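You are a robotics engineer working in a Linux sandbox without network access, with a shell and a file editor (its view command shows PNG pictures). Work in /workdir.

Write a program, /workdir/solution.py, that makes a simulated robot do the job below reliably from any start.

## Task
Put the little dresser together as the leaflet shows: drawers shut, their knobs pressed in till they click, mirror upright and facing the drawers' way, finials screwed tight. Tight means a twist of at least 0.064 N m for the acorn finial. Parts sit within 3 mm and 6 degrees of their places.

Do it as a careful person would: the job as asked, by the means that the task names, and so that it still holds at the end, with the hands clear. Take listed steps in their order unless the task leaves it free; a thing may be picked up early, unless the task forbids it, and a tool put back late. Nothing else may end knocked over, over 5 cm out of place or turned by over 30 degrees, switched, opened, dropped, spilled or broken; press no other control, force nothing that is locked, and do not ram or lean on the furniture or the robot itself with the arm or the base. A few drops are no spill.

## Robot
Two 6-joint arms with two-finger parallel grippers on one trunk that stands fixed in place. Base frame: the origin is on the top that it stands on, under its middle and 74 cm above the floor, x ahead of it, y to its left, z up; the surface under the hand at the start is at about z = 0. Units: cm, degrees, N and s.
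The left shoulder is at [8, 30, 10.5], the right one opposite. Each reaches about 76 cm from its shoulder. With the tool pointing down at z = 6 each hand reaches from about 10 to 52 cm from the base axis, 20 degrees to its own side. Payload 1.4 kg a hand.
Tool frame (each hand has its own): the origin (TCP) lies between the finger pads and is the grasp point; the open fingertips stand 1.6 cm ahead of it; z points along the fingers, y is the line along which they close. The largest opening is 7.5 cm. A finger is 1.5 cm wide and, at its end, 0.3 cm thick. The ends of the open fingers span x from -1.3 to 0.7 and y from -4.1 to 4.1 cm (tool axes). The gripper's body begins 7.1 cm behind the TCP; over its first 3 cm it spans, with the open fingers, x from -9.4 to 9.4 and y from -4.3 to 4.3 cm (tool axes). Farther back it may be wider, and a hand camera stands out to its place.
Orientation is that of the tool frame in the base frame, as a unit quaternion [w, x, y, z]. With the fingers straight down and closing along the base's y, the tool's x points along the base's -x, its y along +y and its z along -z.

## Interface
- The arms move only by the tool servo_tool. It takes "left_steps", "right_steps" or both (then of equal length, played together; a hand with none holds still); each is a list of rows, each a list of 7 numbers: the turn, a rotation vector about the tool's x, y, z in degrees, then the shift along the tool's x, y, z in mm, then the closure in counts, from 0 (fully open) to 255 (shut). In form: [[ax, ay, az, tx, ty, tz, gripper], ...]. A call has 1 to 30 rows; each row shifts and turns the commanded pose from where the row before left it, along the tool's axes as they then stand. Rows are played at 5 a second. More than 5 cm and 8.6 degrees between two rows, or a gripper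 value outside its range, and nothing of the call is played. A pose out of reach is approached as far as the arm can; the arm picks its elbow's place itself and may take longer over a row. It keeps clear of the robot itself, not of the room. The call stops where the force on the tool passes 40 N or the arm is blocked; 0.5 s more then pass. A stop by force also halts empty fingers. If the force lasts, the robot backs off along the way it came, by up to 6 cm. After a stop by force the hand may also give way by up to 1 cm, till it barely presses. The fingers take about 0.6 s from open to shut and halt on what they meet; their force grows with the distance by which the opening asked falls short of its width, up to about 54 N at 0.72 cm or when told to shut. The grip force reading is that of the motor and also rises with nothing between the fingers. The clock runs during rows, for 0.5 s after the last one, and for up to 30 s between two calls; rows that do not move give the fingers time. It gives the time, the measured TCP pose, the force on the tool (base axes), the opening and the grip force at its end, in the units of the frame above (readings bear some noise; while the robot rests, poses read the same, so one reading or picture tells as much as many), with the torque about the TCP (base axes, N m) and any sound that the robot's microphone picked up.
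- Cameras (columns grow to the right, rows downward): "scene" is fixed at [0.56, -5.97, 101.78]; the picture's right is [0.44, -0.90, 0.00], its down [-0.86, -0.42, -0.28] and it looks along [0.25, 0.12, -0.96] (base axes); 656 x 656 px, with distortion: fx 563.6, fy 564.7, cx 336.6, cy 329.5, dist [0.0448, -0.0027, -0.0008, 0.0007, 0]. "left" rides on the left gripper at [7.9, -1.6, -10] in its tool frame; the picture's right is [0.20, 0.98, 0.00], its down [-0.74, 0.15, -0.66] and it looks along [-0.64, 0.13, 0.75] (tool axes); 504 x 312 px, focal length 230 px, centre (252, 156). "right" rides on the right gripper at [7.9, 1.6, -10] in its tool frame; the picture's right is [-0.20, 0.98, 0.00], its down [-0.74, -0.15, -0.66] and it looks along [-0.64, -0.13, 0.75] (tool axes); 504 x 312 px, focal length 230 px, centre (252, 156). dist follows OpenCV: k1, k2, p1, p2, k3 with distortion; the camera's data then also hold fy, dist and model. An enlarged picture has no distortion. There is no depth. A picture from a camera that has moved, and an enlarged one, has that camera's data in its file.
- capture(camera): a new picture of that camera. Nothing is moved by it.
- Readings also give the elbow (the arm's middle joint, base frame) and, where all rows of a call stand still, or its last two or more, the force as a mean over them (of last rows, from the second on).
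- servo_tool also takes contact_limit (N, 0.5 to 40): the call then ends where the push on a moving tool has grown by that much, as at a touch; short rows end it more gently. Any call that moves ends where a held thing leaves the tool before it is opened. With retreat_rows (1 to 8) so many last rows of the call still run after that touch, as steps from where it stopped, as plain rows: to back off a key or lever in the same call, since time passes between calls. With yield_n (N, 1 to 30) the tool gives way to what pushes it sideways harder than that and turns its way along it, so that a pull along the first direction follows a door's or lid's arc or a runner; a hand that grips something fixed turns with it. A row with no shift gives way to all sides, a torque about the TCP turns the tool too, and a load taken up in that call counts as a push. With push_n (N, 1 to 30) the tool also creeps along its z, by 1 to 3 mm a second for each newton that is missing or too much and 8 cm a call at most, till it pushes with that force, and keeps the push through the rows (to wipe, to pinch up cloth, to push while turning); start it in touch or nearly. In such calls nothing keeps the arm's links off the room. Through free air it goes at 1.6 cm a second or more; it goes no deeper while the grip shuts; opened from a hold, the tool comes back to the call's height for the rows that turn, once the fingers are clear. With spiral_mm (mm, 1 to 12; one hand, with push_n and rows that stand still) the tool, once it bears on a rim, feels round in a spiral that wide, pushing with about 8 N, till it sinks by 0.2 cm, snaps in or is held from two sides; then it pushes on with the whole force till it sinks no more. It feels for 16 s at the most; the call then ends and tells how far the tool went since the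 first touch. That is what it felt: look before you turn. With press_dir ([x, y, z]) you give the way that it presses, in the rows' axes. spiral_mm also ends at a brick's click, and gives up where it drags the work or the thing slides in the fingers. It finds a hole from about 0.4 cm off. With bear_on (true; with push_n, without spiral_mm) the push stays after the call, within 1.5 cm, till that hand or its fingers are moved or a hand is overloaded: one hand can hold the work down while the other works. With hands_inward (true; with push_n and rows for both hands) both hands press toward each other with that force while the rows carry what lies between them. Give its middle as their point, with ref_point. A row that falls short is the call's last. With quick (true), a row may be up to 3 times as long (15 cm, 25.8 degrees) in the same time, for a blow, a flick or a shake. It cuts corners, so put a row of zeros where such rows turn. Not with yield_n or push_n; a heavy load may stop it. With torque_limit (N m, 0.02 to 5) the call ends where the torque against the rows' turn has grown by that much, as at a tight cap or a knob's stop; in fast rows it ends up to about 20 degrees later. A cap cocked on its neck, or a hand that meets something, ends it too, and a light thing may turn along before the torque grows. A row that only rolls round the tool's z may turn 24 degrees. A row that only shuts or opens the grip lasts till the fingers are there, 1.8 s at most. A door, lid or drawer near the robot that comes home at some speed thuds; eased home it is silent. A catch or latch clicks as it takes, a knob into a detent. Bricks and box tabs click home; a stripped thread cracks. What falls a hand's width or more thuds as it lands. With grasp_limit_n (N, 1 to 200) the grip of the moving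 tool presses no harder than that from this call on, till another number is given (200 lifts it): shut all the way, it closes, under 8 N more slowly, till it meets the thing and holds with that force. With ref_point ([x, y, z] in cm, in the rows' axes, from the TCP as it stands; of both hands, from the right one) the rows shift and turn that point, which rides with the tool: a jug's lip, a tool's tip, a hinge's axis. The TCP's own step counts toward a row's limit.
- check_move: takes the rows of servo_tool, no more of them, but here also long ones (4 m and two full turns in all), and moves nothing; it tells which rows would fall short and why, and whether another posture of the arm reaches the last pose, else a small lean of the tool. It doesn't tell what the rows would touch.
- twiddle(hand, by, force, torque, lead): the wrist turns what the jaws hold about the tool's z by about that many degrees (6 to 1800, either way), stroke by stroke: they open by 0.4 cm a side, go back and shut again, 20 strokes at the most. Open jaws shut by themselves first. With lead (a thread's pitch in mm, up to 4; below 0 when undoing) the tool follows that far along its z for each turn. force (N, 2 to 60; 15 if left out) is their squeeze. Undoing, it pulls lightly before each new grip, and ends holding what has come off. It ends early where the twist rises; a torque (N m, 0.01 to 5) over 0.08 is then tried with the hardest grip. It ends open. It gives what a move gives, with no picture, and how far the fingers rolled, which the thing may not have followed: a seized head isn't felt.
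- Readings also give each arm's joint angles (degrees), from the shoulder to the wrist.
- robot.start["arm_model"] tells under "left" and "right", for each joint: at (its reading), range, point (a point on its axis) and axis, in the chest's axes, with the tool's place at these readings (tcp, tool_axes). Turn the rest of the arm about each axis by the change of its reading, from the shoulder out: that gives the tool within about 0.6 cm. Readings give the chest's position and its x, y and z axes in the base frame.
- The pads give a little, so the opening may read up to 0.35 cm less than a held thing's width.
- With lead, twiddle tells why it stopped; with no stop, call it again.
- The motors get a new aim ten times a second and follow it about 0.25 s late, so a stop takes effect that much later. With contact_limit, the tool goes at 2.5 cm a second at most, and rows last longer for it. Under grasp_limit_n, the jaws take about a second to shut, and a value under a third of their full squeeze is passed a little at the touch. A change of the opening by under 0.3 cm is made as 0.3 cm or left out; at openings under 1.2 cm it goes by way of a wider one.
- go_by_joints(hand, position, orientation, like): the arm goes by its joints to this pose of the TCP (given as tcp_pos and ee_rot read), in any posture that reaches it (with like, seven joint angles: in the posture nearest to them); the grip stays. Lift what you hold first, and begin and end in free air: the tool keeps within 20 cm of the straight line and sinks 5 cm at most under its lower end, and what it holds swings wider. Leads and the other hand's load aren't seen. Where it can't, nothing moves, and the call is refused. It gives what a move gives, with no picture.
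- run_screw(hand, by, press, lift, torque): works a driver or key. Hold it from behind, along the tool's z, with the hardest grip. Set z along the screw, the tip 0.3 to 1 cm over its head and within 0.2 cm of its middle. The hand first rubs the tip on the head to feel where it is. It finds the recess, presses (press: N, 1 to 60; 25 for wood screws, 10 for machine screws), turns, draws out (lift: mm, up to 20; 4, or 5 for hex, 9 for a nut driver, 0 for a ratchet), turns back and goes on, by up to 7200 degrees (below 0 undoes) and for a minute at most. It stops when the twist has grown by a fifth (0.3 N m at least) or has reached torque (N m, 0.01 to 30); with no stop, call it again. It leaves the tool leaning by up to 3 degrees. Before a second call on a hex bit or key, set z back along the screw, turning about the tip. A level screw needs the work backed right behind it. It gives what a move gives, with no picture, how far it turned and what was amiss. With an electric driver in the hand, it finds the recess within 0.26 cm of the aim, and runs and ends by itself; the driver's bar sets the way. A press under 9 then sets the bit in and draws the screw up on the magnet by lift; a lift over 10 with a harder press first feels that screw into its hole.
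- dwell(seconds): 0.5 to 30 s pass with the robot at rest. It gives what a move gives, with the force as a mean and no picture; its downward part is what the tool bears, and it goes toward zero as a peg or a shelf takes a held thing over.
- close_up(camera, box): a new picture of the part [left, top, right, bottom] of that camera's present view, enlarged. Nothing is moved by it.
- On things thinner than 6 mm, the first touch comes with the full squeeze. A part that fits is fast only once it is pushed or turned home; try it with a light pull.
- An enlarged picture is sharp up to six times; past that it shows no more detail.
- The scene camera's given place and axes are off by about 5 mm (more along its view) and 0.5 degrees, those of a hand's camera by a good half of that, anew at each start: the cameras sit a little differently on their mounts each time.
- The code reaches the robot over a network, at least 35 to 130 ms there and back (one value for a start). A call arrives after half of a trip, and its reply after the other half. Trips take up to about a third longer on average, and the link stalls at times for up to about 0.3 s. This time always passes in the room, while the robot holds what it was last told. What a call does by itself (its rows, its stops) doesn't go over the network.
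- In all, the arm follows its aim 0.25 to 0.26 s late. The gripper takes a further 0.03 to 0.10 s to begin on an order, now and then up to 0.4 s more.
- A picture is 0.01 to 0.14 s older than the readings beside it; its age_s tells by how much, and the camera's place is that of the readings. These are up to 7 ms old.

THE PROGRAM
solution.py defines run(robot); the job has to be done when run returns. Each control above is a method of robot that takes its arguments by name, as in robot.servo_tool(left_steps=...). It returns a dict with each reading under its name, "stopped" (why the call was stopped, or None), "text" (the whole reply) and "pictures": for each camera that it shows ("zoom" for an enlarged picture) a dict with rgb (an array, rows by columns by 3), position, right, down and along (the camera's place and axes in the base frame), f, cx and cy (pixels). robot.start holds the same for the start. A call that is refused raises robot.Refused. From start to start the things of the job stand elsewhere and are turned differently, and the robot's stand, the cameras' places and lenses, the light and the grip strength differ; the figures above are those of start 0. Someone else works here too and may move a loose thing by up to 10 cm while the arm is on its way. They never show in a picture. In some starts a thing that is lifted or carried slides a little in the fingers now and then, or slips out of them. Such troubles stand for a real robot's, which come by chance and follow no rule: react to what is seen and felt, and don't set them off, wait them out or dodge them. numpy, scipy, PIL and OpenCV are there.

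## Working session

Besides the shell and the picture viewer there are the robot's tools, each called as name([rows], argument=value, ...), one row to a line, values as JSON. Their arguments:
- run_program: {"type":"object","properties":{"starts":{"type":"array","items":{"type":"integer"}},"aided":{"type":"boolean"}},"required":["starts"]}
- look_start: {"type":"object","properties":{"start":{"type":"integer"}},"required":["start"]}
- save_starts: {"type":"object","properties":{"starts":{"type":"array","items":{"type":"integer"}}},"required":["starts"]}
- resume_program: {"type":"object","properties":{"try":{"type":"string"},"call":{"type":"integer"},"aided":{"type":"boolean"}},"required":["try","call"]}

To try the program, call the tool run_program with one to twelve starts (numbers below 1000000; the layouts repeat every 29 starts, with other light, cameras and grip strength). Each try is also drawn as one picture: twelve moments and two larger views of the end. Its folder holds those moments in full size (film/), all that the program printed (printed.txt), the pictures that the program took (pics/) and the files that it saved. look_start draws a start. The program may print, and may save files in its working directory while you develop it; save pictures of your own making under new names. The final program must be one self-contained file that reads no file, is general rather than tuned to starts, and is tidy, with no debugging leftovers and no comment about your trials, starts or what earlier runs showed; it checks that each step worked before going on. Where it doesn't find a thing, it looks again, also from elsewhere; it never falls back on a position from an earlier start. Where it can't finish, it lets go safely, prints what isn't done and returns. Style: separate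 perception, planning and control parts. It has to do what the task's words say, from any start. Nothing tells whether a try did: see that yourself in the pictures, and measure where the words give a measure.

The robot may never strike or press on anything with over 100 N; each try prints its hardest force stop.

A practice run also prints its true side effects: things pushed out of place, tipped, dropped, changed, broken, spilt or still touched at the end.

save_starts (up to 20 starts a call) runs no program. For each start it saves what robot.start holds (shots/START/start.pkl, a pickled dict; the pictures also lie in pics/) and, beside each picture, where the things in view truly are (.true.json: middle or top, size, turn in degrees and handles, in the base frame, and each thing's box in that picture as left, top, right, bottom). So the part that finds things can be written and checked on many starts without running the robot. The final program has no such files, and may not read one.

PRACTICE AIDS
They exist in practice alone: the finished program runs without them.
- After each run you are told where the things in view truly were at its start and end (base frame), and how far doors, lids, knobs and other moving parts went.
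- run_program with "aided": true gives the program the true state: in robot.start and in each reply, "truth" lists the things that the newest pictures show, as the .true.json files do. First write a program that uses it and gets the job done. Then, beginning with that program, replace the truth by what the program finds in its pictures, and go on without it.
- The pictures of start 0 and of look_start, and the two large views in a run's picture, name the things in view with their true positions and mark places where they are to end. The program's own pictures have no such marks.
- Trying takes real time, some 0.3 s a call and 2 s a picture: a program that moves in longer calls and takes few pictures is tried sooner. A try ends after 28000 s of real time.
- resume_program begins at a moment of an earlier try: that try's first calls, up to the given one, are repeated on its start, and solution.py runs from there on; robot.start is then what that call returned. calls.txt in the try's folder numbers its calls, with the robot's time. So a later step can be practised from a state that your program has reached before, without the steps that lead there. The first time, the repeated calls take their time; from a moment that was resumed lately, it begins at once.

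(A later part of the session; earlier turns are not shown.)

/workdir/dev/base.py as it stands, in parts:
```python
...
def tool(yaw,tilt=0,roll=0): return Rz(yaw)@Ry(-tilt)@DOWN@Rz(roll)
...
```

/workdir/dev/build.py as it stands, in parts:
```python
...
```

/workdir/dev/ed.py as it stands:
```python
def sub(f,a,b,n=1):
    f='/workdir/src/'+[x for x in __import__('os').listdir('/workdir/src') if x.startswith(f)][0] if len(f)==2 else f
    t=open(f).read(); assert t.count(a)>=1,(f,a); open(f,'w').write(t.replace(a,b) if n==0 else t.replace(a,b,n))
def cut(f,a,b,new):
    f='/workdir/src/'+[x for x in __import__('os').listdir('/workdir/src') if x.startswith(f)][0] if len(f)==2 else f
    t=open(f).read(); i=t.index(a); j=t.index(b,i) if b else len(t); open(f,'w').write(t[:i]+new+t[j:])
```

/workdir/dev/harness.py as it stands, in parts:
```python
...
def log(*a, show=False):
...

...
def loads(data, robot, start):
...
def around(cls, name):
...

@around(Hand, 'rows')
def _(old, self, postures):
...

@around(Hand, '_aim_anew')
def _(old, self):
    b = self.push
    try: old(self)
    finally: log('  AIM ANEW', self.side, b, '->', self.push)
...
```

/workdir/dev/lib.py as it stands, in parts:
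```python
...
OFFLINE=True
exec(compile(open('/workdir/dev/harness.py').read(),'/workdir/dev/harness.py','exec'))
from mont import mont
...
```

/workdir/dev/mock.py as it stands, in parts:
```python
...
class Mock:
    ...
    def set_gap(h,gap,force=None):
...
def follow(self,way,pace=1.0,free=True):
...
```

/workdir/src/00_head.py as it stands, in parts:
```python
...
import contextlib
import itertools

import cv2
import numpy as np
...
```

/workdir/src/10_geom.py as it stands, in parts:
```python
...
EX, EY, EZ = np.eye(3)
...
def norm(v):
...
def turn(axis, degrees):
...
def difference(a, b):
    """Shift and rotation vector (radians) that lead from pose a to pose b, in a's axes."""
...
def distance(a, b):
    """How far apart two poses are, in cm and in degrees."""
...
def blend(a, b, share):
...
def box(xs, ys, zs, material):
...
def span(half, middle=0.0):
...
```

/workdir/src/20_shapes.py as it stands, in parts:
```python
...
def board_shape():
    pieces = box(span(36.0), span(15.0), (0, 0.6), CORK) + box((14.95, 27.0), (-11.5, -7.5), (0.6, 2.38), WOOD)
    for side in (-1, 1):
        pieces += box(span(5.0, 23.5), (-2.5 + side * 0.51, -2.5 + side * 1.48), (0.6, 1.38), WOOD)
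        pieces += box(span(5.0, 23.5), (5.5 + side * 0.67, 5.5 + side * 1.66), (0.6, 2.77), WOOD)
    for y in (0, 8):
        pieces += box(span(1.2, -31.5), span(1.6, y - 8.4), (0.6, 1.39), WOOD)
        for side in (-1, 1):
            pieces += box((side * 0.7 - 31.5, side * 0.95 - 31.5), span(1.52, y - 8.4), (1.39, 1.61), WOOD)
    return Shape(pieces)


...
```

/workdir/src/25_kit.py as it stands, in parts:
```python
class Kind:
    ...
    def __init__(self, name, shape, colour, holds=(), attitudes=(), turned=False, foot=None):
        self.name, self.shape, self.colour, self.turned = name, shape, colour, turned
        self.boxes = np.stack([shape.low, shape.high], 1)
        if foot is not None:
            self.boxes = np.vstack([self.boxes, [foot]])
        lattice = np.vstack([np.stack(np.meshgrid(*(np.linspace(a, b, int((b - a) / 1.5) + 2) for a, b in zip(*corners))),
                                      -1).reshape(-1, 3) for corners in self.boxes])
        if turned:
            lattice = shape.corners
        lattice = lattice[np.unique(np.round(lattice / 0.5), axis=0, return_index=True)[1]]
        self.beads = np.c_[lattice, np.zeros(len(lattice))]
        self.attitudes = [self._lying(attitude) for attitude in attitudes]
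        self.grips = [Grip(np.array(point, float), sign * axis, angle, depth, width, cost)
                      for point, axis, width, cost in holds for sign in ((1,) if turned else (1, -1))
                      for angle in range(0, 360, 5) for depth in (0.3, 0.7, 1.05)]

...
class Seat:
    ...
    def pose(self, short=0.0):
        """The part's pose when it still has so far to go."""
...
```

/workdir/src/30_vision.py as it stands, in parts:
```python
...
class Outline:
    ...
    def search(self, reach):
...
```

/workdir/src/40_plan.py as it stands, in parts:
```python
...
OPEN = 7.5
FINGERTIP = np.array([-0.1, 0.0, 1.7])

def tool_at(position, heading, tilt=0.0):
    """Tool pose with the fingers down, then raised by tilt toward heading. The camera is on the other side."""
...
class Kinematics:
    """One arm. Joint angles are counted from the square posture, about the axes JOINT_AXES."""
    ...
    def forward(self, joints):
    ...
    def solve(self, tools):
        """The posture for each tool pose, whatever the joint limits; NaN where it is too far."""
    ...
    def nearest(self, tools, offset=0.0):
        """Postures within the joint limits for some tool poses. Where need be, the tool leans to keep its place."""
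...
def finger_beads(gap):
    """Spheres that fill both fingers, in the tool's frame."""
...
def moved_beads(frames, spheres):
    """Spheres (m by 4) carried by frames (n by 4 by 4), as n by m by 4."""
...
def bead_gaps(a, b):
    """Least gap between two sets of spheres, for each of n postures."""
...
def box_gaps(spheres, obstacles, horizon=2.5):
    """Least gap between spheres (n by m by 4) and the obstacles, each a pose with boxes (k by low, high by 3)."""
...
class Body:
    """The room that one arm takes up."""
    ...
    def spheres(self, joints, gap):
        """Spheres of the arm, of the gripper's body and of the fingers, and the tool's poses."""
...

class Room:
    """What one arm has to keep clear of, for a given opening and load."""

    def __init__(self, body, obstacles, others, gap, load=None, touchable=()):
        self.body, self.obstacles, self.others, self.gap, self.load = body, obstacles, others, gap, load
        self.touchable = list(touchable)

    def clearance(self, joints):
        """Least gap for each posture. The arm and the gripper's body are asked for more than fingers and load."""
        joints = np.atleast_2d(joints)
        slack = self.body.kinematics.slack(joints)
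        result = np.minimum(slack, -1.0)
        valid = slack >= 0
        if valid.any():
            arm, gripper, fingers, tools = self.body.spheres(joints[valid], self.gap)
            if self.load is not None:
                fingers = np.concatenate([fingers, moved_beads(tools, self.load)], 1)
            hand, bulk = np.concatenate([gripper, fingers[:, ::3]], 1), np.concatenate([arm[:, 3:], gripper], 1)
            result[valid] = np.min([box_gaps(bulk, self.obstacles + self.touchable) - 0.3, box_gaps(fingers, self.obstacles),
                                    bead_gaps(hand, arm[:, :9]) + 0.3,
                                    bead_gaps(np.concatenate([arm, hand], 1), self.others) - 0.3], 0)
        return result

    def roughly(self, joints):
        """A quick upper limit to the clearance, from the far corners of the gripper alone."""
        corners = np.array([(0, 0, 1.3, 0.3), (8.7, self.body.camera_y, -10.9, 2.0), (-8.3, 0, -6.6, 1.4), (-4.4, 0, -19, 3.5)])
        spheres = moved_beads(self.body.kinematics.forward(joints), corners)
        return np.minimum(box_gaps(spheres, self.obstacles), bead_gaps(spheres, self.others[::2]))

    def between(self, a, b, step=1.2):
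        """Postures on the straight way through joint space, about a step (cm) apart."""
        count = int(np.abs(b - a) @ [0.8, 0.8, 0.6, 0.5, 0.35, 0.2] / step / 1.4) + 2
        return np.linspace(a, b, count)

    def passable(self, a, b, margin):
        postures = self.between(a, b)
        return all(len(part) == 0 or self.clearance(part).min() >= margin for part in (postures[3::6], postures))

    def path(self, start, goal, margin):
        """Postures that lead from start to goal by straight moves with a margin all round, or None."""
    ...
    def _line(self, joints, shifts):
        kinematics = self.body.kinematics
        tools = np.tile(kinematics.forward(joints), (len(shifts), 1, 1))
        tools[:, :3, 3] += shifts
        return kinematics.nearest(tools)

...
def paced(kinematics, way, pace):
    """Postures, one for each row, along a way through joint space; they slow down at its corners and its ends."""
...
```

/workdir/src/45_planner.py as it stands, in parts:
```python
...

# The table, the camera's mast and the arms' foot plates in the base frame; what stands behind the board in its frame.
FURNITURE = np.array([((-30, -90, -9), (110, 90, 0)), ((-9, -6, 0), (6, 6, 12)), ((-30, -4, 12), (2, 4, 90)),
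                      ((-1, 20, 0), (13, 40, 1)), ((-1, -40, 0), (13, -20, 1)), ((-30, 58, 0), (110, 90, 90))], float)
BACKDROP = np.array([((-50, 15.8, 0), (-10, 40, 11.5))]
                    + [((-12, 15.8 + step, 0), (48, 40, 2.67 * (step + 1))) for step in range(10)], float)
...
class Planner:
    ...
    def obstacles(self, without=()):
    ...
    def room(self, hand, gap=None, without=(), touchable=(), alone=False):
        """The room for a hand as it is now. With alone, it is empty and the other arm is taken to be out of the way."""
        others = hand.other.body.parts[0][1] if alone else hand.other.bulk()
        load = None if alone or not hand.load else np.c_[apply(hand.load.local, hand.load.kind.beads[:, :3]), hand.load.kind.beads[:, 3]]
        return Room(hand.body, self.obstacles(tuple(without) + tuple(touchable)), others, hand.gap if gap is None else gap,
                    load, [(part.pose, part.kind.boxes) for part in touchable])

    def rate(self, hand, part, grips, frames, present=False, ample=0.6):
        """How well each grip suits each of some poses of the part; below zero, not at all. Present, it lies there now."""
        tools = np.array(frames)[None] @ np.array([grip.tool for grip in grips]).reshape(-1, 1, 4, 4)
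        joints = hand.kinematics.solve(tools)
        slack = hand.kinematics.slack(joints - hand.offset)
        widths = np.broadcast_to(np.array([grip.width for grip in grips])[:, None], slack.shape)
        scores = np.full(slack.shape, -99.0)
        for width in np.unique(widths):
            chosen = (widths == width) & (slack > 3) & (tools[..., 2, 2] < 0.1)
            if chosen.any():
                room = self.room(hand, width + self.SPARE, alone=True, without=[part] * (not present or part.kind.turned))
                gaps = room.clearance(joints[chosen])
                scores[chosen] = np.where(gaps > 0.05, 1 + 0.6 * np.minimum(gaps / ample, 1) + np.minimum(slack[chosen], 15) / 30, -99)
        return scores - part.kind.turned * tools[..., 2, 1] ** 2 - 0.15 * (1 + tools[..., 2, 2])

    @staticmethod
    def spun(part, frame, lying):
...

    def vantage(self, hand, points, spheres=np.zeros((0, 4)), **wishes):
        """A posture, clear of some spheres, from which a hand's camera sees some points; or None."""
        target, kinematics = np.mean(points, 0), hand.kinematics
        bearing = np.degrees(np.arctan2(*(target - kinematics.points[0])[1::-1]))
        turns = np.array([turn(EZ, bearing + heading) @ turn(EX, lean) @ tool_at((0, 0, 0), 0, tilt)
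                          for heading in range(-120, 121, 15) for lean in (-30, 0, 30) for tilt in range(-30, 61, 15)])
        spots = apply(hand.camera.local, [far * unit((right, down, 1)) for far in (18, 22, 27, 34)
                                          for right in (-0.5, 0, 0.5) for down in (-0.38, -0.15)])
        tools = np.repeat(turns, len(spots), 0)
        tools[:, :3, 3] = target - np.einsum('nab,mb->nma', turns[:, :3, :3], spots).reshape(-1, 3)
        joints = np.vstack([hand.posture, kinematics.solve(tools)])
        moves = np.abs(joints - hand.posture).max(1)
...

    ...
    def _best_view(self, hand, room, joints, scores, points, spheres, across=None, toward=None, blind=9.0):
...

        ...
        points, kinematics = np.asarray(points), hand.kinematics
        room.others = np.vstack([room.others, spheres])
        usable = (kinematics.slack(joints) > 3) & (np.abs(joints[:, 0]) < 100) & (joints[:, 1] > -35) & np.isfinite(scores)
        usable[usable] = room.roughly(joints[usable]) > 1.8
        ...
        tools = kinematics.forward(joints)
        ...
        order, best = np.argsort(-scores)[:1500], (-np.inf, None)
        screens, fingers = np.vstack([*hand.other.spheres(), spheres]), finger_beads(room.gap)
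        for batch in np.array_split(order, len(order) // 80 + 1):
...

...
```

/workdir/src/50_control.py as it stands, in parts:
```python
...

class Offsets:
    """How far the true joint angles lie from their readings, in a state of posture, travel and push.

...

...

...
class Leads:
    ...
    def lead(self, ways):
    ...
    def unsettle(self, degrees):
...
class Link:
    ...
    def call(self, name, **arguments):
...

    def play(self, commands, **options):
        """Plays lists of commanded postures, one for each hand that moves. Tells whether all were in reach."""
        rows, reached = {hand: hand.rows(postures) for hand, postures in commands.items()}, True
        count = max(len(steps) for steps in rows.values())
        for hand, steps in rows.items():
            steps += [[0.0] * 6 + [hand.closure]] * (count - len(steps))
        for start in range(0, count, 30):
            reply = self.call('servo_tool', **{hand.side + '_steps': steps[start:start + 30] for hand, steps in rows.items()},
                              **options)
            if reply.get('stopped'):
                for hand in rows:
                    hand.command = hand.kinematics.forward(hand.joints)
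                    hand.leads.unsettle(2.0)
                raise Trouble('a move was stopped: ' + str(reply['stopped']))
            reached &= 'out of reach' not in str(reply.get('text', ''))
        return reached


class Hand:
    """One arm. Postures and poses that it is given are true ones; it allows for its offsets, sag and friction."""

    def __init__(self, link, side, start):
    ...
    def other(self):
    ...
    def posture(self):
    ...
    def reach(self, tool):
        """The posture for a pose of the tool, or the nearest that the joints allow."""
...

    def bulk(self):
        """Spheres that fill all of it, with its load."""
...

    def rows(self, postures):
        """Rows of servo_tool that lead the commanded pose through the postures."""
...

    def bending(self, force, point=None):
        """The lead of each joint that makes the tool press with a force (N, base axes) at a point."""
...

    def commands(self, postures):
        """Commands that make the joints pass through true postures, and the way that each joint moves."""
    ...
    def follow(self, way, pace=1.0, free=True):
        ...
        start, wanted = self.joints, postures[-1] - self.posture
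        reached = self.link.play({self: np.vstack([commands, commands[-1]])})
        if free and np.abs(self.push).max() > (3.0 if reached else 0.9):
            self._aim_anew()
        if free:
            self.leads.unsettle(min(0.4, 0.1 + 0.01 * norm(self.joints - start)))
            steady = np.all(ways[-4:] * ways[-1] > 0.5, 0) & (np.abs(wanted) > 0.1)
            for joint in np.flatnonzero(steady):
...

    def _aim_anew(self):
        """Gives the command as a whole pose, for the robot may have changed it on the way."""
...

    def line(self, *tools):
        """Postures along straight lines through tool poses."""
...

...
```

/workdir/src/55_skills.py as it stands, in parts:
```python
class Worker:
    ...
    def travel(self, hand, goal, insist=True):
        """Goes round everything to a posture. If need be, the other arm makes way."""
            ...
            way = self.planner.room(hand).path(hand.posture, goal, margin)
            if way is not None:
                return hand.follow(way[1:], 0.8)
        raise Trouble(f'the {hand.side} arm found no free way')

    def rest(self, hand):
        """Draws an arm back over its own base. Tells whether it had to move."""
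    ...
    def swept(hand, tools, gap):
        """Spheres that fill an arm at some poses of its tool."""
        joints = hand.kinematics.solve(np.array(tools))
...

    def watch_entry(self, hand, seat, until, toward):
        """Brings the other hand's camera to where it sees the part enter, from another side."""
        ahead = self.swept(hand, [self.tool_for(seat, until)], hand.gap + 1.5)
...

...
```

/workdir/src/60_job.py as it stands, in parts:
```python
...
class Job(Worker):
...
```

View /workdir/dev/m.png

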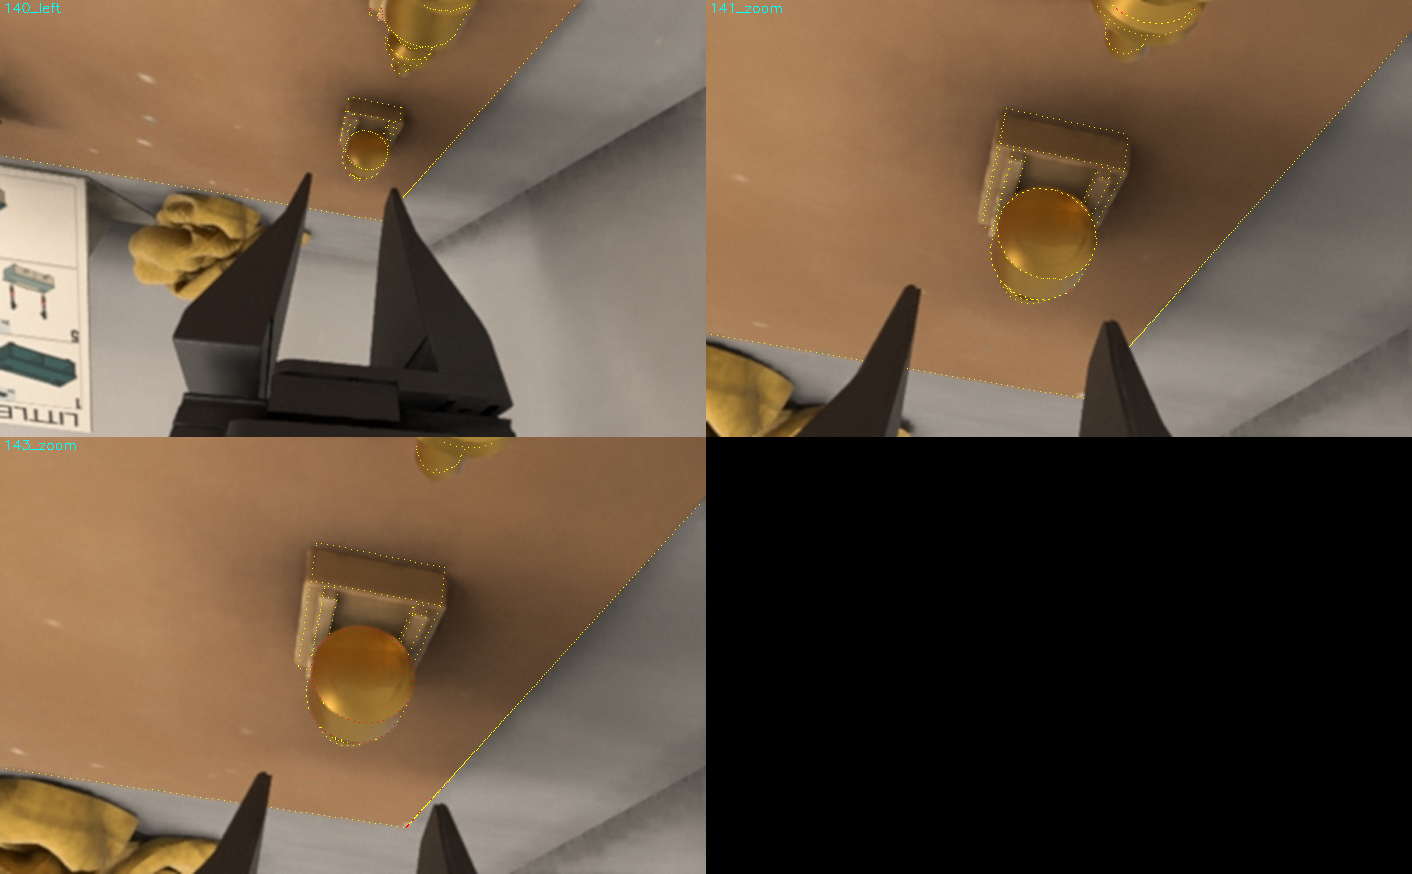

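```bash
cd /workdir/dev && python3 - <<'E'
from ed import *
sub('20',"box(span(1.2, -31.5)","box(span(1.3, -31.5)")
sub('25',"for depth in (0.3, 0.7, 1.05)]","for depth in (0.3, 0.7, 1.0, 1.25)]")
# the robot's own guard
cut('40',"class Room:","    def roughly(",'''class Room:
    """What one arm has to keep clear of, for a given opening and load.

    The robot guards itself by its readings, which lie an offset from the truth; guarded are the spheres that it sees."""

    def __init__(self, body, obstacles, others, gap, load, touchable, offset, guarded):
        self.body, self.obstacles, self.others, self.gap, self.load = body, obstacles, others, gap, load
        self.touchable, self.offset, self.guarded = touchable, offset, guarded

    def clearance(self, joints):
        """Least gap for each posture. The arm and the gripper's body are asked for more than fingers and load."""
        joints = np.atleast_2d(joints)
        slack = self.body.kinematics.slack(joints - self.offset)
        result = np.minimum(slack, -1.0)
        valid = slack >= 0
        if valid.any():
            arm, gripper, fingers, tools = self.body.spheres(joints[valid], self.gap)
            if self.load is not None:
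                fingers = np.concatenate([fingers, moved_beads(tools, self.load)], 1)
            hand, bulk = np.concatenate([gripper, fingers[:, ::3]], 1), np.concatenate([arm[:, 3:], gripper], 1)
            result[valid] = np.min([box_gaps(bulk, self.obstacles + self.touchable) - 0.3, box_gaps(fingers, self.obstacles),
                                    bead_gaps(hand, arm[:, :9]) + 0.3,
                                    bead_gaps(np.concatenate([arm, hand], 1), self.others) - 0.3], 0)
            valid &= result > 0
        if valid.any():
            read = np.concatenate(self.body.spheres(joints[valid] - self.offset, self.gap)[:2], 1)
            gaps = np.minimum(bead_gaps(read, self.guarded), box_gaps(read, [(np.eye(4), MAST)]))
            result[valid] = np.minimum(result[valid], 1.0 + 1.5 * gaps)
        return result

''')
sub('40',"        return kinematics.nearest(tools)","        return kinematics.nearest(tools, self.offset)")
sub('40',"FINGERTIP =","MAST = np.array([((-9, -6, 0), (6, 6, 12)), ((-30, -4, 12), (2, 4, 90))], float)\nFINGERTIP =")
cut('45',"# The table, the camera's mast","BACKDROP",'''# The table, the arms' foot plates and the wall in the base frame; what stands behind the board in its frame.
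FURNITURE = np.vstack([MAST, [((-30, -90, -9), (110, 90, 0)), ((-1, 20, 0), (13, 40, 1)), ((-1, -40, 0), (13, -20, 1)),
                              ((-30, 58, 0), (110, 90, 90))]])
''')
cut('45',"        others = hand.other.body.parts","\n    def rate(",'''        others, guarded = (hand.other.body.parts[0][1],) * 2 if alone else (hand.other.bulk(), hand.other.as_read())
        load = None if alone or not hand.load else moved_beads(hand.load.local[None], hand.load.kind.beads)[0]
        return Room(hand.body, self.obstacles(tuple(without) + tuple(touchable)), others, hand.gap if gap is None else gap,
                    load, [(part.pose, part.kind.boxes) for part in touchable], hand.offset, guarded)
''')
sub('45','''                gaps = room.clearance(joints[chosen])
''','''                gaps = room.clearance(joints[chosen])
                if present:
                    fingers = moved_beads(tools[chosen], finger_beads(width))
                    gaps = np.minimum(gaps, box_gaps(fingers, self.obstacles([part])))
''')
sub('45','''        room.others = np.vstack([room.others, spheres])
''','''        room.others, room.guarded = np.vstack([room.others, spheres[0]]), np.vstack([room.guarded, spheres[1]])
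''')
sub('45',"np.vstack([*hand.other.spheres(), spheres])","np.vstack([*hand.other.spheres(), spheres[0]])")
sub('45',"spheres=np.zeros((0, 4)), **wishes","spheres=np.zeros((2, 0, 4)), **wishes")
cut('55','''        """Spheres that fill an arm at some poses of its tool."""''',"\n    def watch_entry",'''        """Spheres that fill an arm at some poses of its tool: as they lie, and as the robot reads them."""
        joints = hand.kinematics.solve(np.array(tools))
        return [np.concatenate(hand.body.spheres(postures, gap)[:parts], 1).reshape(-1, 4)
                for postures, parts in ((joints, 3), (joints - hand.offset, 2))]
''')
sub('50','''    def bulk(self):''','''    def as_read(self):
        """The arm with the gripper's body where the robot takes them to be."""
        return np.concatenate(self.body.spheres(self.joints[None], self.gap)[:2], 1)[0]

    def bulk(self):''')
sub('50','''class Offsets:''','''class Blocked(Trouble):
    """The robot has cut a move short."""


class Offsets:''')
cut('50',"    def play(self","\n\nclass Hand",'''    def play(self, commands, **options):
        """Plays lists of commanded postures, one for each hand that moves."""
        aims = {hand: hand.aims(postures) for hand, postures in commands.items()}
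        count = max(len(poses) for poses in aims.values())
        for start in range(0, count - 1, 30):
            chunks = {hand: (poses + poses[-1:] * count)[start:min(start + 31, count)] for hand, poses in aims.items()}
            reply = self.call('servo_tool', **{hand.side + '_steps': hand.rows(poses) for hand, poses in chunks.items()}, **options)
            short = re.search(r'row (\\d+): ([^;]*); short by ([\\d.]+) cm and ([\\d.]+) deg', str(reply.get('text', '')))
            for hand, poses in chunks.items():
                hand.command = poses[-1]
                if reply.get('stopped'):
                    hand.aim_anew(hand.kinematics.forward(hand.joints))
                elif short and 'meet' in short[2]:
                    ends = poses[int(short[1]) - 1:int(short[1]) + 1]
                    missing = np.max(np.array(short.groups()[2:], float) / np.maximum(distance(*ends), 1e-3))
                    hand.aim_anew(blend(*ends, 1 - min(missing, 1)))
                elif short:
                    hand.aim_anew(hand.command if np.abs(hand.push).max() < 5 else hand.kinematics.forward(hand.joints))
            if reply.get('stopped') or short and ('meet' in short[2] or float(short[3]) > 1):
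                raise Blocked(f'a move was cut short: {reply.get("stopped") or short[2]}')
''')
cut('50',"    def rows(self, postures):","    def bending(",'''    def aims(self, postures):
        """Commanded poses, from the present one through some postures, at most a row apart."""
        aims, limits = [self.command], self.kinematics.limits
        for goal in self.kinematics.forward(np.clip(np.atleast_2d(postures), limits[:, 0] + 0.3, limits[:, 1] - 0.3)):
            cm, degrees = distance(aims[-1], goal)
            aims += [blend(aims[-1], goal, share) for share in np.linspace(0, 1, int(max(cm / 4.8, degrees / 8.4)) + 2)[1:]]
        return aims

    def rows(self, aims):
        steps = [difference(a, b) for a, b in zip(aims, aims[1:])]
        return [np.r_[np.degrees(step[3:]), 10 * step[:3]].tolist() + [self.closure] for step in steps]

    def aim_anew(self, command):
        """Gives the command as a whole pose, for the robot has changed it on the way."""
        self.command = command
        self.leads.unsettle(1.0)
        orientation = np.roll(Rotation.from_matrix(command[:3, :3]).as_quat(), 1)
        with contextlib.suppress(Trouble):
            self.link.call('go_by_joints', hand=self.side, position=command[:3, 3].tolist(), orientation=orientation.tolist())

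''')
cut('50',"    def _aim_anew(","    def line(","")
cut('50',"        reached = self.link.play(","            self.leads.unsettle(min",'''        self.link.play({self: np.vstack([commands, commands[-1]])})
        if free and np.abs(self.push).max() > 3.5:
            self.aim_anew(self.kinematics.forward(self.joints + self.leads.lead(0)))
            raise Blocked(f'something holds the {self.side} arm back')
        if free:
''')
sub('00',"import itertools\n","import itertools\nimport re\n")
sub('55','''            if way is not None:
                return hand.follow(way[1:], 0.8)
''','''            if way is not None:
                with contextlib.suppress(Blocked):
                    return hand.follow(way[1:], 0.8)
''')
t=open('harness.py').read()
t=t.replace("@around(Hand, 'rows')","@around(Hand, 'aims')").replace("""@around(Hand, '_aim_anew')
def _(old, self):
    b = self.push
    try: old(self)""","""@around(Hand, 'aim_anew')
def _(old, self, command):
    b = self.push
    try: old(self, command)""")
open('harness.py','w').write(t)
E
python3 - <<'E'
from lib import *
job,index,t,start=loads(open(glob.glob('/workdir/runs/019_start5/state_knob0*')[0],'rb').read(),None,None)
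L,R=job.link.hands; room=job.planner.room(L,3.4); g=room.guarded
goal=np.array([4.,-19,47,-63,-3,-5])
for mode in (0,1):
    room.guarded=g if mode else g+(0,0,100,0)
    way=room.path(L.posture,goal,1.5); Q=paced(L.kinematics,np.array(way),0.8)
    rd=np.concatenate(L.body.spheres(Q-L.offset,3.4)[:2],1); print(bead_gaps(rd,g).round(1)[:30]); print(room.clearance(Q).round(1)[:30])
E
```

```text
[ 4.5  4.4  4.1  3.8  3.5  3.1  2.8  2.9  3.5  4.3  3.2  3.   3.6  5.   6.8  8.4  9.8 10.9 12.  13.1 14.  14.6 14.6 14.6 14.8 15.2 14.8 14.2 13.9 13.8]
[1.7 1.9 2.2 2.2 2.2 2.2 2.2 2.2 2.2 2.2 2.2 2.2 2.2 2.2 2.2 2.2 2.2 2.2 2.2 2.2 2.2 2.1 2.2 2.2 2.2 2.2 2.2 2.2 2.2 2.2]
[ 4.5  4.4  4.1  3.8  3.5  3.1  2.8  2.9  3.5  4.3  3.2  3.   3.6  5.   6.8  8.4  9.8 10.9 12.  13.1 14.  14.6 14.6 14.6 14.8 15.2 14.8 14.2 13.9 13.8]
[1.7 1.9 2.2 2.2 2.2 2.2 2.2 2.2 2.2 2.2 2.2 2.2 2.2 2.2 2.2 2.2 2.2 2.2 2.2 2.2 2.2 2.1 2.2 2.2 2.2 2.2 2.2 2.2 2.2 2.2]
```

```bash
cd /workdir/dev && python3 - <<'E'
from lib import *
job,index,t,start=loads(open(glob.glob('/workdir/runs/019_start5/state_knob0*')[0],'rb').read(),None,None)
L,R=job.link.hands; room=job.planner.room(L,3.4); g=room.guarded
goal=np.array([4.,-19,47,-63,-3,-5])
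way=room.path(L.posture,goal,1.5); Q=paced(L.kinematics,np.array(way),0.8); print(np.array(way).round(0)); print(Q[9:14].round(0)); print(R.joints,R.offset,L.offset)
q=goal-[75.61,-9.38,38.02,-17.28,-14.64,9.75]-L.offset
for q in (q,Q[11]-L.offset):
    A=np.concatenate(L.body.spheres(q[None],3.4)[:3],1)[0]; B=np.concatenate(R.body.spheres(R.joints[None],0)[:3],1)[0]
    D=np.linalg.norm(A[:,None,:3]-B[None,:,:3],axis=2)-A[:,None,3]-B[None,:,3]
    for k in np.argsort(D.ravel())[:4]:
        i,j=np.unravel_index(k,D.shape); print(q.round(0),D[i,j].round(1),i,j,A[i],B[j])
E
ls ../runs/019_start5/film; sed -n '134,140p' ../runs/019_start5/calls.txt
```

```text
[[-68.   5.  20. -36.  23. -27.]
 [-68.   5.  19. -35.  23. -26.]
 [-84. -19.  -4. -60.   0.   2.]
 [-57. -20.  -9. -89.  23.  -4.]
 [  4. -19.  47. -63.  -3.  -5.]]
[[-74.  -4.  10. -44.  15. -16.]
 [-75.  -6.   9. -46.  13. -14.]
 [-76.  -7.   7. -47.  12. -12.]
 [-77.  -9.   6. -49.  10. -11.]
 [-78. -10.   4. -51.   9.  -9.]]
[ 39.2  38.9 -32.9 -10.6  15.7 -68.3] [ 1.95 -2.1   2.94 -2.98 -2.76 -4.64] [ 0.04 -1.5   1.31  0.67 -1.13  2.24]
[-72.  -8.   8. -46.  13. -17.] 4.3 45 11 [21.78 -4.93 34.73  1.45] [ 27.03 -12.83  36.18   3.8 ]
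[-72.  -8.   8. -46.  13. -17.] 4.3 132 11 [22.43 -5.49 32.8   1.15] [ 27.03 -12.83  36.18   3.8 ]
[-72.  -8.   8. -46.  13. -17.] 4.4 132 12 [22.43 -5.49 32.8   1.15] [ 29.57 -10.76  35.83   3.8 ]
[-72.  -8.   8. -46.  13. -17.] 4.5 40 10 [20.39 -5.32 34.17  1.45] [ 23.1  -16.04  35.7    5.2 ]
[-76.  -6.   6. -48.  13. -15.] 2.9 132 10 [19.94 -7.88 32.77  1.15] [ 23.1  -16.04  35.7    5.2 ]
[-76.  -6.   6. -48.  13. -15.] 3.0 45 10 [19.37 -7.23 34.69  1.45] [ 23.1  -16.04  35.7    5.2 ]
[-76.  -6.   6. -48.  13. -15.] 3.4 40 10 [17.94 -7.56 34.17  1.45] [ 23.1  -16.04  35.7    5.2 ]
[-76.  -6.   6. -48.  13. -15.] 4.0 35 10 [16.52 -7.88 33.66  1.45] [ 23.1  -16.04  35.7    5.2 ]
00_0s.png
01_24s.png
02_36s.png
03_54s.png
04_70s.png
05_92s.png
06_106s.png
07_129s.png
08_153s.png
09_186s.png
10_209s.png
11_238s.png
134 219.1 s servo_tool
135 220.5 s servo_tool
136 223.8 s servo_tool
137 224.7 s servo_tool
138 225.9 s servo_tool
139 227.6 s go_by_joints
140 227.7 s capture
```

```bash
cd /workdir/dev && cat > x4.py <<'E'
def probe(self):
    rnd=np.random.default_rng(1); L,R=self.link.hands; out=[]; robot=self.link.robot
    def probes(h,n,centre,spread):
        for k in range(n):
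            while True:
                T=tool_at(rnd.normal(centre,spread),rnd.uniform(-180,180),rnd.uniform(-30,70))@turn(EX,rnd.uniform(-30,30)); q=h.kinematics.solve(T)
                if h.kinematics.slack(q)>4 and T[2,3]>2: break
            q0=h.kinematics.solve(h.command); Q=np.linspace(q0,q,31); aims=list(h.kinematics.forward(Q))
            try: r=robot.check_move(**{h.side+'_steps':h.rows(aims)}); text=r['text']
            except robot.Refused as e: text='REFUSED '+str(e)
            out.append(dict(side=h.side,Q=Q,other=h.other.joints,other_cmd=h.other.kinematics.solve(h.other.command),gap=h.gap,ogap=h.other.gap,text=text))
        pickle.dump((out,L.kinematics.__dict__,R.kinematics.__dict__),open('probe.pkl','wb'))
    self.rest(L); self.rest(R)
    probes(L,50,(8,5,15),(6,6,9)); probes(L,40,(14,30,8),(5,8,5))
    R.set_gap(0,15); L.set_gap(3)
    for T in (tool_at((33,0,14),90,0),tool_at((33,6,14),0,10),tool_at((30,0,25),20,35),tool_at((30,-4,16),160,20)):
        q=R.reach(T)
        try: self.travel(R,q)
        except Trouble as e: log(e,show=True); continue
        probes(L,80,R.pose[:3,3]+(-3,2,4),(7,7,7))
Job.steps=lambda self:[('survey',self.survey),('probe',lambda:probe(self))]
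E
cd .. && python3 dev/build.py dev/x4.py
```

```text
(no output)
```

run_program(starts=[0])

```text
start 0: the program ran to its end; ended at 85 s after 419 calls; force stops 0; side effects: none; picture: runs/020_start0/film.png
truly, at the start (base frame, cm): little teal chest middle [26.8, 3.8, 4.9], turned -90.0 degrees; little drawer middle [21.5, 24.2, 2.8], turned -90.0 degrees; little drawer middle [35.0, 24.3, 2.8], turned -90.0 degrees; scalloped rail middle [26.4, -19.7, 2.4], turned -90.0 degrees; mirror post middle [19.3, -14.3, 8.4], turned -90.0 degrees; mirror post middle [19.4, -20.3, 8.4], turned 90.0 degrees; arched mirror middle [34.4, -19.7, 7.8], turned -90.0 degrees; brass drawer knob middle [20.7, 35.3, 2.4], turned -90.0 degrees; brass drawer knob middle [28.7, 35.3, 2.4], turned -90.0 degrees; acorn finial middle [16.5, -26.1, 1.8], turned 158.0 degrees; acorn finial middle [29.7, -29.8, 1.8], turned 124.0 degrees; yellow t-shirt middle [58.9, 20.6, 3.5], its own corners (two of the hem, then the upper outer ends) [[61.3, 14.6, 0.1], [56.6, 19.7, 0.1], [60.0, 31.2, 0.1], [62.8, 23.0, 0.1]], the middle of its top edge [61.0, 22.2, 7.7], 17% lying open; dresser leaflet middle [58.4, -11.0, 13.3], turned -90.0 degrees; dresser project board middle [28.7, 3.8, 1.4], turned -90.0 degrees
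truly, at the end (base frame, cm): little teal chest middle [26.8, 3.8, 4.9], turned -90.0 degrees; little drawer middle [21.5, 24.2, 2.8], turned -90.0 degrees; little drawer middle [35.0, 24.3, 2.8], turned -90.0 degrees; scalloped rail middle [26.4, -19.7, 2.4], turned -90.0 degrees; mirror post middle [19.3, -14.3, 8.4], turned -90.0 degrees; mirror post middle [19.4, -20.3, 8.4], turned 90.0 degrees; arched mirror middle [34.4, -19.7, 7.8], turned -90.0 degrees; brass drawer knob middle [20.7, 35.3, 2.4], turned -90.0 degrees; brass drawer knob middle [28.7, 35.3, 2.4], turned -90.0 degrees; acorn finial middle [16.5, -26.1, 1.8], turned 158.0 degrees; dresser project board middle [28.7, 3.8, 1.4], turned -90.0 degrees; dresser leaflet middle [58.4, -11.0, 13.3], turned -90.0 degrees; yellow t-shirt middle [58.9, 20.6, 3.5], its own corners (two of the hem, then the upper outer ends) [[61.3, 14.6, 0.1], [56.6, 19.7, 0.1], [60.0, 31.2, 0.1], [62.8, 23.0, 0.1]], the middle of its top edge [61.0, 22.2, 7.7], 17% lying open
[9 77s] end pics 0 cpu 10 wall 107
```

```bash
cd /workdir/dev && python3 - <<'E'
from lib import *
import collections
out,kl,kr=pickle.load(open('/workdir/runs/020_start0/probe.pkl','rb'))
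c=collections.Counter(); ex={}
for o in out:
    k=re.sub(r'-?[\d.]+','N',o['text'])[:110]; c[k]+=1; ex[k]=o['text']
for k,n in c.most_common(12): print(n,ex[k][:600].replace('\n',' | '))
E
```

```text
158 every row is in reach
21 left hand would fall short: row 19, 20, 21, 22, 23, 24, 25, 26, 27, 28, 29, 30 (row 19: the arm would meet the other arm; short by 0.8 cm and 2.0 degrees; no clear posture reaches the last pose from here; it does with the tool turned by [-12.0, -9.0, 1.0] degrees about the base axes)
17 left hand would fall short: row 26, 27, 28, 29, 30 (row 26: the arm would meet the other arm; short by 1.0 cm and 1.0 degrees; no clear posture reaches the last pose from here; it does with the tool turned by [-3.0, -13.0, 6.0] degrees about the base axes)
16 left hand would fall short: row 22, 23, 24, 25, 26, 27, 28, 29, 30 (row 22: the arm would meet the other arm; short by 0.5 cm and 1.0 degrees; no clear posture reaches the last pose from here)
16 left hand would fall short: row 20, 21, 22, 23, 24, 25, 26, 27, 28, 29, 30 (row 20: the arm would meet the other arm; short by 0.9 cm and 1.0 degrees; no clear posture reaches the last pose from here; it does with the tool turned by [-1.0, -30.0, -3.0] degrees about the base axes)
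15 left hand would fall short: row 24, 25, 26, 27, 28, 29, 30 (row 24: the arm would meet the other arm; short by 1.3 cm and 3.0 degrees; no clear posture reaches the last pose from here; it does with the tool turned by [-26.0, 3.0, 15.0] degrees about the base axes)
13 left hand would fall short: row 21, 22, 23, 24, 25, 26, 27, 28, 29, 30 (row 21: the arm would meet the other arm; short by 0.5 cm and 1.0 degrees; no clear posture reaches the last pose from here; it does with the tool turned by [-6.0, -14.0, 3.0] degrees about the base axes)
13 left hand would fall short: row 25, 26, 27, 28, 29, 30 (row 25: the arm would meet the other arm; short by 1.1 cm and 0.0 degrees; no clear posture reaches the last pose from here; it does with the tool turned by [-12.0, -1.0, -8.0] degrees about the base axes)
13 left hand would fall short: row 17, 18, 19, 20, 21, 22, 23, 24, 25, 26, 27, 28, 29, 30 (row 17: the arm would meet the other arm; short by 0.8 cm and 2.0 degrees; another posture of the arm reaches the last pose)
12 left hand would fall short: row 23, 24, 25, 26, 27, 28, 29, 30 (row 23: the arm would meet the other arm; short by 0.7 cm and 1.0 degrees; another posture of the arm reaches the last pose)
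11 left hand would fall short: row 27, 28, 29, 30 (row 27: the arm would meet the other arm; short by 1.4 cm and 4.0 degrees; no clear posture reaches the last pose from here; it does with the tool turned by [-4.0, -11.0, 10.0] degrees about the base axes)
11 left hand would fall short: row 18, 19, 20, 21, 22, 23, 24, 25, 26, 27, 28, 29, 30 (row 18: the arm would meet the other arm; short by 1.7 cm and 1.0 degrees; another posture of the arm reaches the last pose)
```

```bash
cd /workdir/dev && cat > t18.py <<'E'
from lib import *
import collections
out,kl,kr=pickle.load(open('/workdir/runs/020_start0/probe.pkl','rb'))
KL=Kinematics.__new__(Kinematics); KL.__dict__=kl; KR=Kinematics.__new__(Kinematics); KR.__dict__=kr
BL,BR=Body(KL,-1.6),Body(KR,1.6)
def group(i): return 'base' if i<3 else 'upper' if i<9 else 'elbow' if i<11 else 'fore' if i<17 else 'wrist' if i<21 else 'plate' if i<46 else 'motor' if i<49 else 'stick' if i<54 else 'cam' if i<55 else 'finger'
ev=[]
for o in out:
    m=re.search(r'row (\d+): ([^;]*); short by ([\d.]+) cm',o['text'])
    if not m: o['n']=31; continue
    n=int(m[1]); o['n']=n; a,b=o['Q'][n-1],o['Q'][n]; L=distance(KL.forward(a),KL.forward(b))[0]
    o['why']=m[2]; o['q']=a+(b-a)*np.clip(1-float(m[3])/L,0,1); o['len']=L; o['short']=float(m[3]); ev.append(o)
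if __name__=='__main__':
  print(collections.Counter(o['why'] for o in ev)); print(np.histogram([o['short']/o['len'] for o in ev],np.arange(0,1.3,0.1))[0])
  res=collections.defaultdict(list)
  for o in ev:
    A=np.concatenate(BL.spheres(o['q'][None],o['gap'])[:3],1)[0]
    if 'other' in o['why']:
        B=np.concatenate(BR.spheres(o['other'][None],o['ogap'])[:3],1)[0]
        D=np.linalg.norm(A[:,None,:3]-B[None,:,:3],axis=2)-A[:,None,3]-B[None,:,3]; i,j=np.unravel_index(D.argmin(),D.shape)
        res['other',tuple(sorted((group(i),group(j))))].append(D.min())
    elif 'body' in o['why']:
        g=[box_gaps(A[None,i:i+1],[(np.eye(4),MAST)],20)[0] for i in range(len(A))]; i=int(np.argmin(g[3:]))+3
        res['body',group(i)].append(g[i])
    else:
        res[o['why'],''].append(bead_gaps(A[None,21:],A[None,:9])[0])
  for k,v in sorted(res.items()): print(k,len(v),np.sort(v).round(1)[np.linspace(0,len(v)-1,min(len(v),9)).astype(int)])
E
python3 t18.py
```

```text
Counter({'the arm would meet the other arm': 210, "the arm would meet the robot's body": 42})
[ 0  1 12 19 25 11 28 27 25 60 44  0]
('body', 'cam') 6 [-4 -2 -2 -2 12 15]
('body', 'elbow') 10 [ 7 12 12 15 15 15 16 17 19]
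('body', 'finger') 3 [-3 -1  7]
('body', 'plate') 12 [-3 -2 -2 -1  4  8 15 17 18]
('body', 'upper') 2 [20 20]
('body', 'wrist') 9 [-7 -6 -5 -5 -5 -4 -3 -3  3]
('other', ('cam', 'finger')) 1 [-1.3]
('other', ('cam', 'stick')) 1 [-2.2]
('other', ('cam', 'wrist')) 2 [-1.6 -1. ]
('other', ('finger', 'motor')) 6 [-3.4 -2.7 -2.6 -2.2 -2.1 -1.1]
('other', ('finger', 'plate')) 13 [-2.4 -2.4 -2.3 -2.1 -1.7 -1.6 -1.1 -0.8 -0.4]
('other', ('finger', 'stick')) 1 [-0.2]
('other', ('finger', 'wrist')) 7 [-1.4 -0.8 -0.8 -0.4 -0.4  0.1  0.7]
('other', ('motor', 'plate')) 7 [-3.2 -2.9 -2.4 -0.9 -0.9 -0.3 -0.2]
('other', ('motor', 'wrist')) 26 [-1.7 -1.3 -1.1 -0.8 -0.8 -0.7 -0.5 -0.2  0.6]
('other', ('plate', 'plate')) 9 [-2.6 -2.5 -2.5 -2.3 -2.3 -1.7 -1.7 -1.3 -1. ]
('other', ('plate', 'wrist')) 40 [-1.4 -1.  -0.8 -0.6 -0.2 -0.1  0.1  0.4  1.1]
('other', ('stick', 'wrist')) 1 [-1.3]
('other', ('wrist', 'wrist')) 96 [-2.4 -1.8 -1.4 -1.2 -1.1 -0.9 -0.6 -0.3  0.5]
```

```bash
cd /workdir/dev && python3 - <<'E'
from t18 import *
rows=[]
for o in ev:
    if 'body' not in o['why']: continue
    A=np.concatenate(BL.spheres(o['q'][None],o['gap'])[:3],1)[0]
    g=np.array([box_gaps(A[None,i:i+1],[(np.eye(4),MAST)],20)[0] for i in range(3,len(A))]); i=int(np.argmin(g))+3
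    D=np.linalg.norm(A[17:,None,:3]-A[None,:9,:3],axis=2)-A[17:,None,3]-A[None,:9,3]; a,b=np.unravel_index(D.argmin(),D.shape)
    if g.min()<D.min(): rows.append('mast %s %.1f %s'%(group(i),g.min(),A[i,:3].round(0)))
    else: rows.append('self %s-%s %.1f %s'%(group(a+17),group(b),D.min(),o['q'].round(0)))
print('\n'.join(sorted(rows)))
E
```

```text
mast cam -2.0 [ 1.  2. 15.]
mast cam -2.0 [ 2.  1. 12.]
mast cam -2.0 [-1.  3. 24.]
mast cam -4.0 [-0.  1. 18.]
mast finger -1.0 [ 6.  2. 11.]
mast finger -3.0 [3. 3. 7.]
mast plate -1.0 [ 2.  0. 15.]
mast plate -2.0 [ 1. -0. 18.]
mast plate -2.0 [ 5.  4. 11.]
mast plate -2.0 [5. 3. 9.]
mast plate -3.0 [ 0. -1. 20.]
mast wrist -3.0 [ 2.  4. 24.]
mast wrist -3.0 [-2.  5. 31.]
mast wrist -4.0 [-4.  3. 35.]
mast wrist -5.0 [ 1.  2. 23.]
mast wrist -5.0 [ 1. -2. 26.]
mast wrist -5.0 [-1.  3. 27.]
mast wrist -6.0 [-5.  1. 41.]
mast wrist -7.0 [-2. -1. 29.]
self cam-base -0.6 [  2. -60.  55. -48.  16.  13.]
self cam-base -0.6 [-107.  -57.   49.  -19.   39.   44.]
self cam-base 1.0 [ 87. -37.  61. -42.  -9.  22.]
self cam-upper -0.2 [ 16. -46.  42. -22. -20. -20.]
self cam-upper -0.2 [ 27. -22.  44. -22. -10.  -3.]
self cam-upper -0.3 [ -8. -54.  49. -23.  -0.  10.]
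self cam-upper -0.3 [-41. -18.  42. -23.  -0. -10.]
self cam-upper -0.4 [ -7. -38.  44. -22.  11. -12.]
self cam-upper -0.9 [ 15. -53.  42. -15.   4.   2.]
self cam-upper -1.0 [  6. -26.  43. -16.   3.   2.]
self cam-upper -1.1 [  9. -32.  43. -18.  17.  -6.]
self cam-upper 0.1 [-17. -45.  44. -21.   2. -21.]
self cam-upper 0.2 [ 57. -26.  47. -19.  -6.   8.]
self finger-base -0.1 [ 23. -65.  49. -15. -13.  10.]
self finger-base 0.2 [  5. -31.  50. -19. -12.  25.]
self finger-base 0.2 [-15. -21.  44. -12.   6.  46.]
self finger-base 0.2 [-18. -34.  45. -14.   7. -33.]
self finger-base 0.3 [ 18. -50.  45. -14. -13. -61.]
self finger-base 0.4 [-14. -29.  49. -18. -11. -49.]
self finger-base 2.1 [-67. -23.  44. -19.   9.  69.]
self plate-base 0.0 [-70. -55.  53. -21.  -3. -98.]
self plate-base 0.4 [ 33. -28.  57. -27.  35.  85.]
self plate-base 1.0 [-105.  -38.   57.  -30.   12.  -78.]
```

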